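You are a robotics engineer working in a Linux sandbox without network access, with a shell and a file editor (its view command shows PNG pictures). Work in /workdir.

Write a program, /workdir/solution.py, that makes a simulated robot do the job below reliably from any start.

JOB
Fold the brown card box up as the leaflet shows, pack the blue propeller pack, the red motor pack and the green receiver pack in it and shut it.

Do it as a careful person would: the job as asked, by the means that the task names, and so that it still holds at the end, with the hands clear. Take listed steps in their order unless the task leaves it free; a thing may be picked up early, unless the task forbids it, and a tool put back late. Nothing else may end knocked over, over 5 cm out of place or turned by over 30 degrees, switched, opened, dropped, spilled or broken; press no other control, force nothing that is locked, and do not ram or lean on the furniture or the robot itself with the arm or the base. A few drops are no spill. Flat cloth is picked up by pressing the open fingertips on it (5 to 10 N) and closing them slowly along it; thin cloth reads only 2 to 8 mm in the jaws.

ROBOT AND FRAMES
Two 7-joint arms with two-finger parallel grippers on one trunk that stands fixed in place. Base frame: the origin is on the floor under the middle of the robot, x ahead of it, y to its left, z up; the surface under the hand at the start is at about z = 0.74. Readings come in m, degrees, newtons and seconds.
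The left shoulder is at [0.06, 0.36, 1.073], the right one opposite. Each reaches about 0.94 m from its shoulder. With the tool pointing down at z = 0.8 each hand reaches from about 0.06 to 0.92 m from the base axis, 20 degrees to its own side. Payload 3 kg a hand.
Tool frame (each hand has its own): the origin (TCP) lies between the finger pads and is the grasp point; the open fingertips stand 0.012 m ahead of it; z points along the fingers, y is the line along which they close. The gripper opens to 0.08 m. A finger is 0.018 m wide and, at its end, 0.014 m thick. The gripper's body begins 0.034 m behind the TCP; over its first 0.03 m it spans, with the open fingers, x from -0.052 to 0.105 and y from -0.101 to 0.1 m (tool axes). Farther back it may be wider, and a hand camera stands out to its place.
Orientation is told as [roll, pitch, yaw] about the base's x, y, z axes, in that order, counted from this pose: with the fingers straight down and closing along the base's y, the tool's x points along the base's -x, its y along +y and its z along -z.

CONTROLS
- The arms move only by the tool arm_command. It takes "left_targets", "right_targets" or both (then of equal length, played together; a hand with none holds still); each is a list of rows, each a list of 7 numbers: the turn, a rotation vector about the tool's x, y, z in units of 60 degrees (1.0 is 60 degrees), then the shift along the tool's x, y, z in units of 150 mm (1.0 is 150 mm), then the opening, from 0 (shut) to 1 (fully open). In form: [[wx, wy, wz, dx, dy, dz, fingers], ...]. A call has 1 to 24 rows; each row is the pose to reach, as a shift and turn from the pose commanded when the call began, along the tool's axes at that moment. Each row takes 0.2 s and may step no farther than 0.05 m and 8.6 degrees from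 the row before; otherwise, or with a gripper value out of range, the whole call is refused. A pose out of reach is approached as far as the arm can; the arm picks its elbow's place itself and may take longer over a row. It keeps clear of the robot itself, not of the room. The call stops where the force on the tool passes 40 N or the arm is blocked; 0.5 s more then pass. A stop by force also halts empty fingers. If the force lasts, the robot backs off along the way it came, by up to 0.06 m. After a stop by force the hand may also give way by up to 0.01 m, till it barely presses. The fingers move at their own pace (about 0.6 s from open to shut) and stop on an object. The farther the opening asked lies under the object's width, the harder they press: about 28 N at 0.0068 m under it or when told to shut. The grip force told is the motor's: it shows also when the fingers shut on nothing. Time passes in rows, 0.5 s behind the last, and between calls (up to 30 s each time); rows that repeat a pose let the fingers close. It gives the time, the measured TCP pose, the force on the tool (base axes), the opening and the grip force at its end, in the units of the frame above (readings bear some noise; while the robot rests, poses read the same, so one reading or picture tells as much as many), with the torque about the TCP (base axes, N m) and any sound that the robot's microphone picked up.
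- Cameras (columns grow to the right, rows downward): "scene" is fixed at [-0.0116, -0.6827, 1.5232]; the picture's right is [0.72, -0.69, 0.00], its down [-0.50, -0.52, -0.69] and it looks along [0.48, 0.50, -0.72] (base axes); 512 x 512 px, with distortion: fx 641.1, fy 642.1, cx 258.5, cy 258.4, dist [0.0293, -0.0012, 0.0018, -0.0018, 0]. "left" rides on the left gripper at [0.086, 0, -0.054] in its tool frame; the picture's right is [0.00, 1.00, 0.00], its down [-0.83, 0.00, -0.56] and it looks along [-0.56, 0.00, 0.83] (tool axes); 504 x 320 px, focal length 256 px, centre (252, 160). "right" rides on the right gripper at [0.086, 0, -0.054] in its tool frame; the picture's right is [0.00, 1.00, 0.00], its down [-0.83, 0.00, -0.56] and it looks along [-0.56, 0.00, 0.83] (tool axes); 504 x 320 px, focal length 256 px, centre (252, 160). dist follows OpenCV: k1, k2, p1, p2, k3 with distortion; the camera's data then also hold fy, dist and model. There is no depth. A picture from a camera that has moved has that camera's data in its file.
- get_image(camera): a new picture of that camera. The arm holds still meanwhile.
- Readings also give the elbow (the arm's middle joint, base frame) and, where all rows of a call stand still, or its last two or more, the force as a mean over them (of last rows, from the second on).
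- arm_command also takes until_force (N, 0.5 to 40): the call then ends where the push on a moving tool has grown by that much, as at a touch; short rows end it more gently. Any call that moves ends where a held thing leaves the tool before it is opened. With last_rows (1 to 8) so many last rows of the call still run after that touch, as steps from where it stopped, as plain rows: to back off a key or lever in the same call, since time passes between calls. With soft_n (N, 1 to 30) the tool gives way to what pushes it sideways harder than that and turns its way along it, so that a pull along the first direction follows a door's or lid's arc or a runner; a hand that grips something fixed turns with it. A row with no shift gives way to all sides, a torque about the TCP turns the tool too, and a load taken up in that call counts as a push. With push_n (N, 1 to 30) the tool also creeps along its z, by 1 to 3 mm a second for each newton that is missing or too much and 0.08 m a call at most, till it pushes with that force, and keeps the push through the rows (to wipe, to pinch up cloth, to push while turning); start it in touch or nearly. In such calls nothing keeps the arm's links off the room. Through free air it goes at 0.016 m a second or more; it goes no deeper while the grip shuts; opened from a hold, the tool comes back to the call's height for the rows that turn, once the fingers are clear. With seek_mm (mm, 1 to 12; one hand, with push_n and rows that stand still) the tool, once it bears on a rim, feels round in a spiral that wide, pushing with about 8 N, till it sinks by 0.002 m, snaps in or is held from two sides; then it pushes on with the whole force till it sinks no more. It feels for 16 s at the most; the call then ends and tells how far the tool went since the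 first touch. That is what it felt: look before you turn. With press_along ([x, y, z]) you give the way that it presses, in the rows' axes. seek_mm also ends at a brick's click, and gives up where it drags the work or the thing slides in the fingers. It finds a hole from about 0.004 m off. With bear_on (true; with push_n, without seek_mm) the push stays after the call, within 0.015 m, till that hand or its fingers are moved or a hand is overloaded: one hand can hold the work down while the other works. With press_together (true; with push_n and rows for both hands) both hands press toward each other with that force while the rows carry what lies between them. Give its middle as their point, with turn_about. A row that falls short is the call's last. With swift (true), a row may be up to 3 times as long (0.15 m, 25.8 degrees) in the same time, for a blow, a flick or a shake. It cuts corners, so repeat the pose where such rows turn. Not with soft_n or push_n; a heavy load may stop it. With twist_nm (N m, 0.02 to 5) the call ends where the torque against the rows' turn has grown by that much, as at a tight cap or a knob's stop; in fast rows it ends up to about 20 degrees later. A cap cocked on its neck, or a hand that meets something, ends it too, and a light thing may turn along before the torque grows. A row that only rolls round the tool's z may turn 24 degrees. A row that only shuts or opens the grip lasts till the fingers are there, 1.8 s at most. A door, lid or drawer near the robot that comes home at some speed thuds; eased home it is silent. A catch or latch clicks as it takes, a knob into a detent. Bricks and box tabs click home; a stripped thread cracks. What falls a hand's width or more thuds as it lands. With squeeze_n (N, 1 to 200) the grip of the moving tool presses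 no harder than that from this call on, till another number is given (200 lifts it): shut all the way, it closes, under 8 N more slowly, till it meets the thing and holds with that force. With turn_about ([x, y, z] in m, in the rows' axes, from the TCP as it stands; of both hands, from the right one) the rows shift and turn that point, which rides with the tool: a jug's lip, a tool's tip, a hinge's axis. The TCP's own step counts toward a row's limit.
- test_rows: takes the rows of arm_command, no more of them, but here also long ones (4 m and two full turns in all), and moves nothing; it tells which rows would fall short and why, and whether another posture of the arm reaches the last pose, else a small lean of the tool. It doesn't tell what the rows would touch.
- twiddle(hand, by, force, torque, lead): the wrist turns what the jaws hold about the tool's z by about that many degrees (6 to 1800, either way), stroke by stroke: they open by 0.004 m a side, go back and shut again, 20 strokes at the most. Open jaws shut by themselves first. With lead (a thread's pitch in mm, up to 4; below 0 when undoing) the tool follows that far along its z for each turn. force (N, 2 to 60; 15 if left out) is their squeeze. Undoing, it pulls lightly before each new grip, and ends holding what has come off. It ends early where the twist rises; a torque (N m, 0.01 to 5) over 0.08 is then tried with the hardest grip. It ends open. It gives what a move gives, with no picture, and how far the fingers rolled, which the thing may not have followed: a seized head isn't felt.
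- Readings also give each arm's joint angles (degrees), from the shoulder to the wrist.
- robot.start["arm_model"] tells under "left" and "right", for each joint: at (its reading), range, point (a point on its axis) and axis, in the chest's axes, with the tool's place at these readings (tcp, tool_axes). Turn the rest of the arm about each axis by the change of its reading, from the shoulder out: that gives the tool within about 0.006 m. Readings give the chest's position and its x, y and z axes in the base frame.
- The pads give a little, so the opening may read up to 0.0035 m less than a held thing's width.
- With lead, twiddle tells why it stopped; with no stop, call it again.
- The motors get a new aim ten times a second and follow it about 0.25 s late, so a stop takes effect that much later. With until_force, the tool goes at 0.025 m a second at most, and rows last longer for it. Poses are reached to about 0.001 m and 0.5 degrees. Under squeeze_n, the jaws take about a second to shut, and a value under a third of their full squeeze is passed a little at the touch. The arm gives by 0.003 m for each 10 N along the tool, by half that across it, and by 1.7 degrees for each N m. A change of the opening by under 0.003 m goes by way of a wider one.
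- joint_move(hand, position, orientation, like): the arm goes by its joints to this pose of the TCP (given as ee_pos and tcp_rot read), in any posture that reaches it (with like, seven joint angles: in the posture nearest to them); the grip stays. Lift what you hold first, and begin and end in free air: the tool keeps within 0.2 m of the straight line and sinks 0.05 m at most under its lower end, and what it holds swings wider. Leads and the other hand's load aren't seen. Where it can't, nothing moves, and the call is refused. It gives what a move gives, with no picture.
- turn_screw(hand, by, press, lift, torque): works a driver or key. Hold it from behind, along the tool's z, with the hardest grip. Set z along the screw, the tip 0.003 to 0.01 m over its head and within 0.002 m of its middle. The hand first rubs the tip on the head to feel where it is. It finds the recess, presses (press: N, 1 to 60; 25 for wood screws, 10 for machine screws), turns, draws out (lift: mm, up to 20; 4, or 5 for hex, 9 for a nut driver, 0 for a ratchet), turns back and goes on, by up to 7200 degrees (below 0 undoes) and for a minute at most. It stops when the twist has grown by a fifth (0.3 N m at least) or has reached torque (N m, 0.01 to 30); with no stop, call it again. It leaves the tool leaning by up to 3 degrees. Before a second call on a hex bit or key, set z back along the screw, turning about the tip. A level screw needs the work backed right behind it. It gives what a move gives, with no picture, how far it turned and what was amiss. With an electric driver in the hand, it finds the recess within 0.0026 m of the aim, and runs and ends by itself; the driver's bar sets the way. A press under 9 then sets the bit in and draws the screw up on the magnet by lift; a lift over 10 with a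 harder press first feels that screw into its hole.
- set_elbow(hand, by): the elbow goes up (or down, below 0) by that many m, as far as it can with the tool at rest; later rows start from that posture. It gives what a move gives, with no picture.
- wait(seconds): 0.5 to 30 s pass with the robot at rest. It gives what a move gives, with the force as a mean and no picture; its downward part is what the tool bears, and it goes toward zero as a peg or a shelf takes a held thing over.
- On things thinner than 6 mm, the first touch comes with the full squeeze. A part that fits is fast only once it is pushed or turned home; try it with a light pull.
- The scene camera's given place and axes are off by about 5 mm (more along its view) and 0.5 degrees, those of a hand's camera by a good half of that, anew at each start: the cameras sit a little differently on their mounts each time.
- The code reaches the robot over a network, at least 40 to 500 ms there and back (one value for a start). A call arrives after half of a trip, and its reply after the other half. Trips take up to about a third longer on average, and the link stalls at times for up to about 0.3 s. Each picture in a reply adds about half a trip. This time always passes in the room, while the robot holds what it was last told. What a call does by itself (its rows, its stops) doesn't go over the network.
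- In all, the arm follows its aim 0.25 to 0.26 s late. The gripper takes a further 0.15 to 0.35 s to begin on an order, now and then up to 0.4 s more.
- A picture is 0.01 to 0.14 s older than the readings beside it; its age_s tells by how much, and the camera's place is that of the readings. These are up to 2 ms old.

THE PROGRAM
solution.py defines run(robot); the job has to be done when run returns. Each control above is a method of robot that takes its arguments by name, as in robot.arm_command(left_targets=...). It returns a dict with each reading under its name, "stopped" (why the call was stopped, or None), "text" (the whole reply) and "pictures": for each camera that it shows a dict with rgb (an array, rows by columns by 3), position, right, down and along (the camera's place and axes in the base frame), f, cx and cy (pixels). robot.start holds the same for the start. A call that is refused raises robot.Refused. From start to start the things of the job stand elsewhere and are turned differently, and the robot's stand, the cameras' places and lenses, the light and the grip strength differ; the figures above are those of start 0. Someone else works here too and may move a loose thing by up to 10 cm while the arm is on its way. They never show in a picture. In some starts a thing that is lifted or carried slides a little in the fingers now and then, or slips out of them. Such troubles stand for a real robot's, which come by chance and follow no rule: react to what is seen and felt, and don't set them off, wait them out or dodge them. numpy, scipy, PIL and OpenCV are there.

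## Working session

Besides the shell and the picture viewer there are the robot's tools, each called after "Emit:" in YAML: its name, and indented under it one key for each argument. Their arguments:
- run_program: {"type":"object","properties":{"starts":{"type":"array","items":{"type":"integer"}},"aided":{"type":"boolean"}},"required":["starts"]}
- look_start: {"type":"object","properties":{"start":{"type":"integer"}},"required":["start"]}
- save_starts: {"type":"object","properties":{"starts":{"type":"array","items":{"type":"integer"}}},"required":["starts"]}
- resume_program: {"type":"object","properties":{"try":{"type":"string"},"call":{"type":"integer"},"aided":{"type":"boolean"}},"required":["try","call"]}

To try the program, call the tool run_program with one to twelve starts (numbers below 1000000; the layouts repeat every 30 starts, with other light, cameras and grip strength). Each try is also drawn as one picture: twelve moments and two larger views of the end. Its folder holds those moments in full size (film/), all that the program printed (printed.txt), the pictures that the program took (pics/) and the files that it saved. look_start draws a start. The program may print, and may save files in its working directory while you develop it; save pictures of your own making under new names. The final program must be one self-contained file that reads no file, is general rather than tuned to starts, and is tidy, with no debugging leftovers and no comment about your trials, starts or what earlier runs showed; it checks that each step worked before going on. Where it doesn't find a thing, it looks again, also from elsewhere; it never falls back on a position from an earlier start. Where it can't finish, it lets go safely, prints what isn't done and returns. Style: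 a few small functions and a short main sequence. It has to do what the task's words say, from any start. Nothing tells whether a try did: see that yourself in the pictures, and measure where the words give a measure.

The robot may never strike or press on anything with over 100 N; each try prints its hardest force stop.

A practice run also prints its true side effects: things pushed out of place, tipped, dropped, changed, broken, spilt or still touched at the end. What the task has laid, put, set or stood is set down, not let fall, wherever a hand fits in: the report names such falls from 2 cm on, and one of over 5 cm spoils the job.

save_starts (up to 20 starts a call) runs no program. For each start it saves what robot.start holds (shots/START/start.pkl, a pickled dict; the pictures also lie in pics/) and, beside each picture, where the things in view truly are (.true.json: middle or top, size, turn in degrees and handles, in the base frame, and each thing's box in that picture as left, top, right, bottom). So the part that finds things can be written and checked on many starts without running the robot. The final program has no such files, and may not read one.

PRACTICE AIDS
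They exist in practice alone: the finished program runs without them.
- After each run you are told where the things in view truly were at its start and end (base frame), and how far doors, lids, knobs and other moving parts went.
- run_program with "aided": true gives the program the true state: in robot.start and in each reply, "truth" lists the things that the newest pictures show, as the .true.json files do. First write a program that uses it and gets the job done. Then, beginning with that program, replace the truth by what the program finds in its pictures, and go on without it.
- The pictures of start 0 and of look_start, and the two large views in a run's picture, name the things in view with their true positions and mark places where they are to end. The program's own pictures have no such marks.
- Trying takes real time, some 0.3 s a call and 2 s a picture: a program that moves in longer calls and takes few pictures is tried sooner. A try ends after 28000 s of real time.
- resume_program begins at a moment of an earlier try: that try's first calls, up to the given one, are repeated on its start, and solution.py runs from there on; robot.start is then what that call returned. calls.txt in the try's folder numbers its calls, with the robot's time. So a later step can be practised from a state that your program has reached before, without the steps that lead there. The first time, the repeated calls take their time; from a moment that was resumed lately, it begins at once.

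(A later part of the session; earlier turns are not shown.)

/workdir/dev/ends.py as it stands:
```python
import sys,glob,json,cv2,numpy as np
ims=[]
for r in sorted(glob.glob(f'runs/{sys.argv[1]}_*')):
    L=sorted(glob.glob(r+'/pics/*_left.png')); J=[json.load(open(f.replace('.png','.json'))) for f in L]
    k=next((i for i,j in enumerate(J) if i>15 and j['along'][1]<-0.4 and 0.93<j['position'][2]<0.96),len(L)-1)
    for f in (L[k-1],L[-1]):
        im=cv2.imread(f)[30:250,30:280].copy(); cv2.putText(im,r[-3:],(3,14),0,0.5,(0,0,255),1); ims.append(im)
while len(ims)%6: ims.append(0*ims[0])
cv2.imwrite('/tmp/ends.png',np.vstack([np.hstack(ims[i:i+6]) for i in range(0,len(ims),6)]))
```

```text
truly, at the end (base frame, m): brown card box middle [0.467, -0.03, 0.741], turned 177.0 degrees; brown card box wall top middle [0.471, 0.053, 0.793], turned to 85.6 degrees (shut 90.0, open 0.0); brown card box lid flap middle [0.471, 0.045, 0.773], turned to 87.6 degrees (shut 90.0, open 0.0); brown card box inner wall middle [0.471, 0.05, 0.768], turned to 93.6 degrees (shut 90.0, open 0.0); brown card box front wall middle [0.472, 0.057, 0.767], turned to 89.5 degrees (shut 90.0, open 0.0); brown card box lid middle [0.467, -0.037, 0.793], turned to 92.1 degrees (shut 90.0, open 0.0); brown card box left lid wing middle [0.534, -0.037, 0.773], turned to 89.6 degrees (shut 90.0, open 0.0); brown card box left side middle [0.539, -0.034, 0.767], turned to 89.2 degrees (shut 90.0, open 0.0); brown card box back wall middle [0.463, -0.118, 0.767], turned to 87.6 degrees (shut 90.0, open 0.0); brown card box right lid wing middle [0.4, -0.031, 0.773], turned to 88.8 degrees (shut 90.0, open 0.0); brown card box right side middle [0.396, -0.027, 0.767], turned to 89.2 degrees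 (shut 90.0, open 0.0); box leaflet middle [0.749, -0.22, 0.873], turned -90.0 degrees
truly, parts that move: brown card box back wall turns from 90 (shut) to 0 (open) degrees: -0 at the start, -0.7 to 90.5 on the way, 87.6 at the end; brown card box left back ear turns from 90 (shut) to 0 (open) degrees: 0 at the start, 0 to 167.5 on the way, 90.3 at the end; brown card box right back ear turns from 90 (shut) to 0 (open) degrees: 0 at the start, 0 to 168.5 on the way, 90.3 at the end; brown card box left side turns from 90 (shut) to 0 (open) degrees: -0 at the start, -0 to 125.2 on the way, 89.2 at the end; brown card box right side turns from 90 (shut) to 0 (open) degrees: -0 at the start, -0.1 to 123.5 on the way, 89.2 at the end; brown card box lid turns from 90 (shut) to 0 (open) degrees: 0 at the start, -2.4 to 92.1 on the way, 92.1 at the end; brown card box left lid wing turns from 90 (shut) to 0 (open) degrees: 0 at the start, 0 to 172 on the way, 89.6 at the end; brown card box right lid wing turns from 90 (shut) to 0 (open) degrees: 0 at the start, 0 to 169.3 on the way, 88.8 at the end
The box is folded, packed and shut.

start 448: the program ran to its end; ended at 930 s after 386 calls; force stops 1, the hardest at 40 N; side effects: none; picture: runs/157_start448/film.png
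truly, at the start (base frame, m): brown card box middle [0.46, -0.112, 0.741], turned 174.0 degrees; blue propeller pack middle [0.462, 0.225, 0.749], turned 30.0 degrees; brown card box inside top [0.46, -0.114, 0.743], turned 174.0 degrees; red motor pack middle [0.473, 0.14, 0.75], turned 149.0 degrees; green receiver pack middle [0.575, 0.101, 0.748], turned 113.0 degrees; label carton middle [0.783, -0.175, 1.249], turned -94.0 degrees; box leaflet middle [0.751, -0.156, 0.873], turned -89.0 degrees; lamp strip carton middle [0.783, -0.267, 1.262], turned -87.0 degrees; brown card box left side middle [0.556, -0.122, 0.741], turned to -0.0 degrees (shut 90.0, open 0.0); brown card box left front ear middle [0.568, -0.01, 0.741], turned to -0.0 degrees (shut 90.0, open 0.0); brown card box inner wall middle [0.477, 0.056, 0.741], turned to 0.0 degrees (shut 90.0, open 0.0); brown card box left back ear middle [0.545, -0.233, 0.741], turned to 0.0 degrees (shut 90.0, open 0.0); brown card box wall top middle [0.474, 0.028, 0.741], turned to -0.0 degrees (shut 90.0, open 0.0); connector carton middle [0.783, -0.357, 1.24], turned -92.0 degrees; brown card box front wall middle [0.471, -0.001, 0.741], turned to -0.0 degrees (shut 90.0, open 0.0); brown card box back wall middle [0.448, -0.224, 0.741], turned to -0.0 degrees (shut 90.0, open 0.0)
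truly, at the end (base frame, m): brown card box middle [0.468, -0.029, 0.741], turned 179.0 degrees; brown card box wall top middle [0.469, 0.055, 0.793], turned to 83.7 degrees (shut 90.0, open 0.0); brown card box lid flap middle [0.469, 0.047, 0.773], turned to 87.6 degrees (shut 90.0, open 0.0); brown card box inner wall middle [0.469, 0.051, 0.768], turned to 95.4 degrees (shut 90.0, open 0.0); brown card box front wall middle [0.469, 0.058, 0.767], turned to 89.5 degrees (shut 90.0, open 0.0); brown card box lid middle [0.468, -0.036, 0.793], turned to 92.1 degrees (shut 90.0, open 0.0); brown card box left lid wing middle [0.535, -0.033, 0.773], turned to 89.4 degrees (shut 90.0, open 0.0); brown card box left side middle [0.54, -0.03, 0.767], turned to 89.2 degrees (shut 90.0, open 0.0); brown card box back wall middle [0.467, -0.116, 0.767], turned to 87.5 degrees (shut 90.0, open 0.0); brown card box right lid wing middle [0.401, -0.031, 0.773], turned to 89.6 degrees (shut 90.0, open 0.0); brown card box right side middle [0.396, -0.028, 0.767], turned to 89.2 degrees (shut 90.0, open 0.0); box leaflet middle [0.751, -0.156, 0.873], turned -89.0 degrees; label carton middle [0.783, -0.175, 1.249], turned -94.0 degrees; lamp strip carton middle [0.783, -0.267, 1.262], turned -87.0 degrees; connector carton middle [0.783, -0.357, 1.24], turned -92.0 degrees
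truly, parts that move: brown card box left side turns from 90 (shut) to 0 (open) degrees: -0 at the start, -0 to 122.8 on the way, 89.2 at the end; brown card box left front ear turns from 90 (shut) to 0 (open) degrees: -0 at the start, -0 to 167.2 on the way, 89.6 at the end; brown card box inner wall turns from 90 (shut) to 0 (open) degrees: 0 at the start, 0 to 109.2 on the way, 95.4 at the end; brown card box left back ear turns from 90 (shut) to 0 (open) degrees: 0 at the start, 0 to 167.1 on the way, 89.6 at the end; brown card box wall top turns from 90 (shut) to 0 (open) degrees: -0 at the start, -0.2 to 97.4 on the way, 83.7 at the end; brown card box front wall turns from 90 (shut) to 0 (open) degrees: -0 at the start, -0.6 to 90.5 on the way, 89.5 at the end; brown card box back wall turns from 90 (shut) to 0 (open) degrees: -0 at the start, -0.5 to 90.5 on the way, 87.5 at the end; brown card box right front ear turns from 90 (shut) to 0 (open) degrees: -0 at the start, -0 to 166.9 on the way, 89.6 at the end
The box is folded, packed and shut.
```

```bash
cd /workdir; python3 dev/ends.py 157
```

```text
(no output)
```

View /tmp/ends.png

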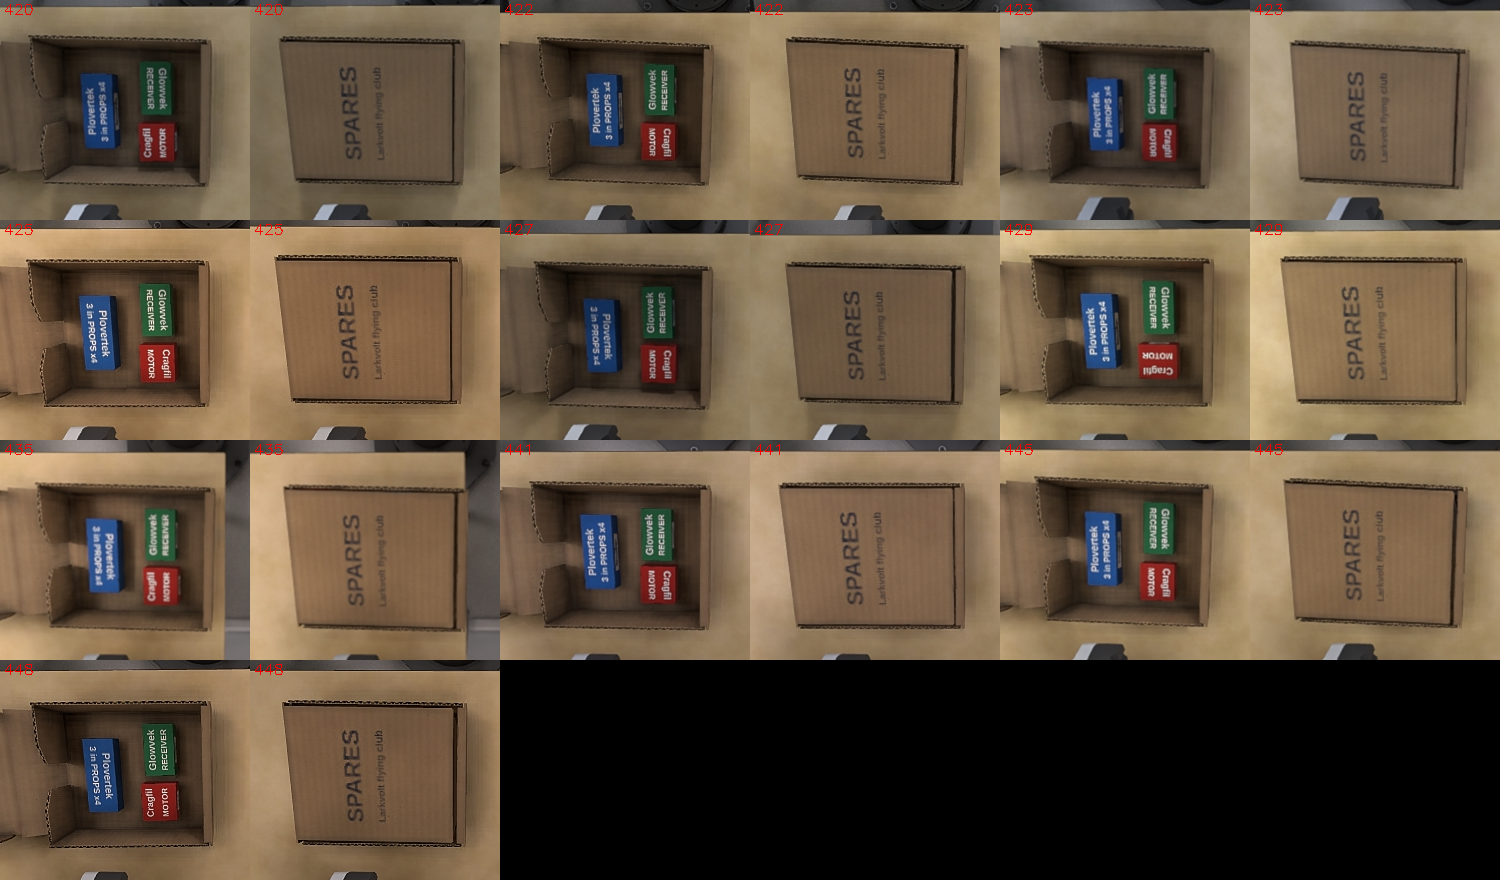

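```bash
cd /workdir; cmp solution.py old/final_157.py && echo same; grep -n -i -E "truth|open\(|pickle|imwrite|runs/|spy" solution.py; python3 -m py_compile solution.py && echo ok
```

```text
same
ok
```

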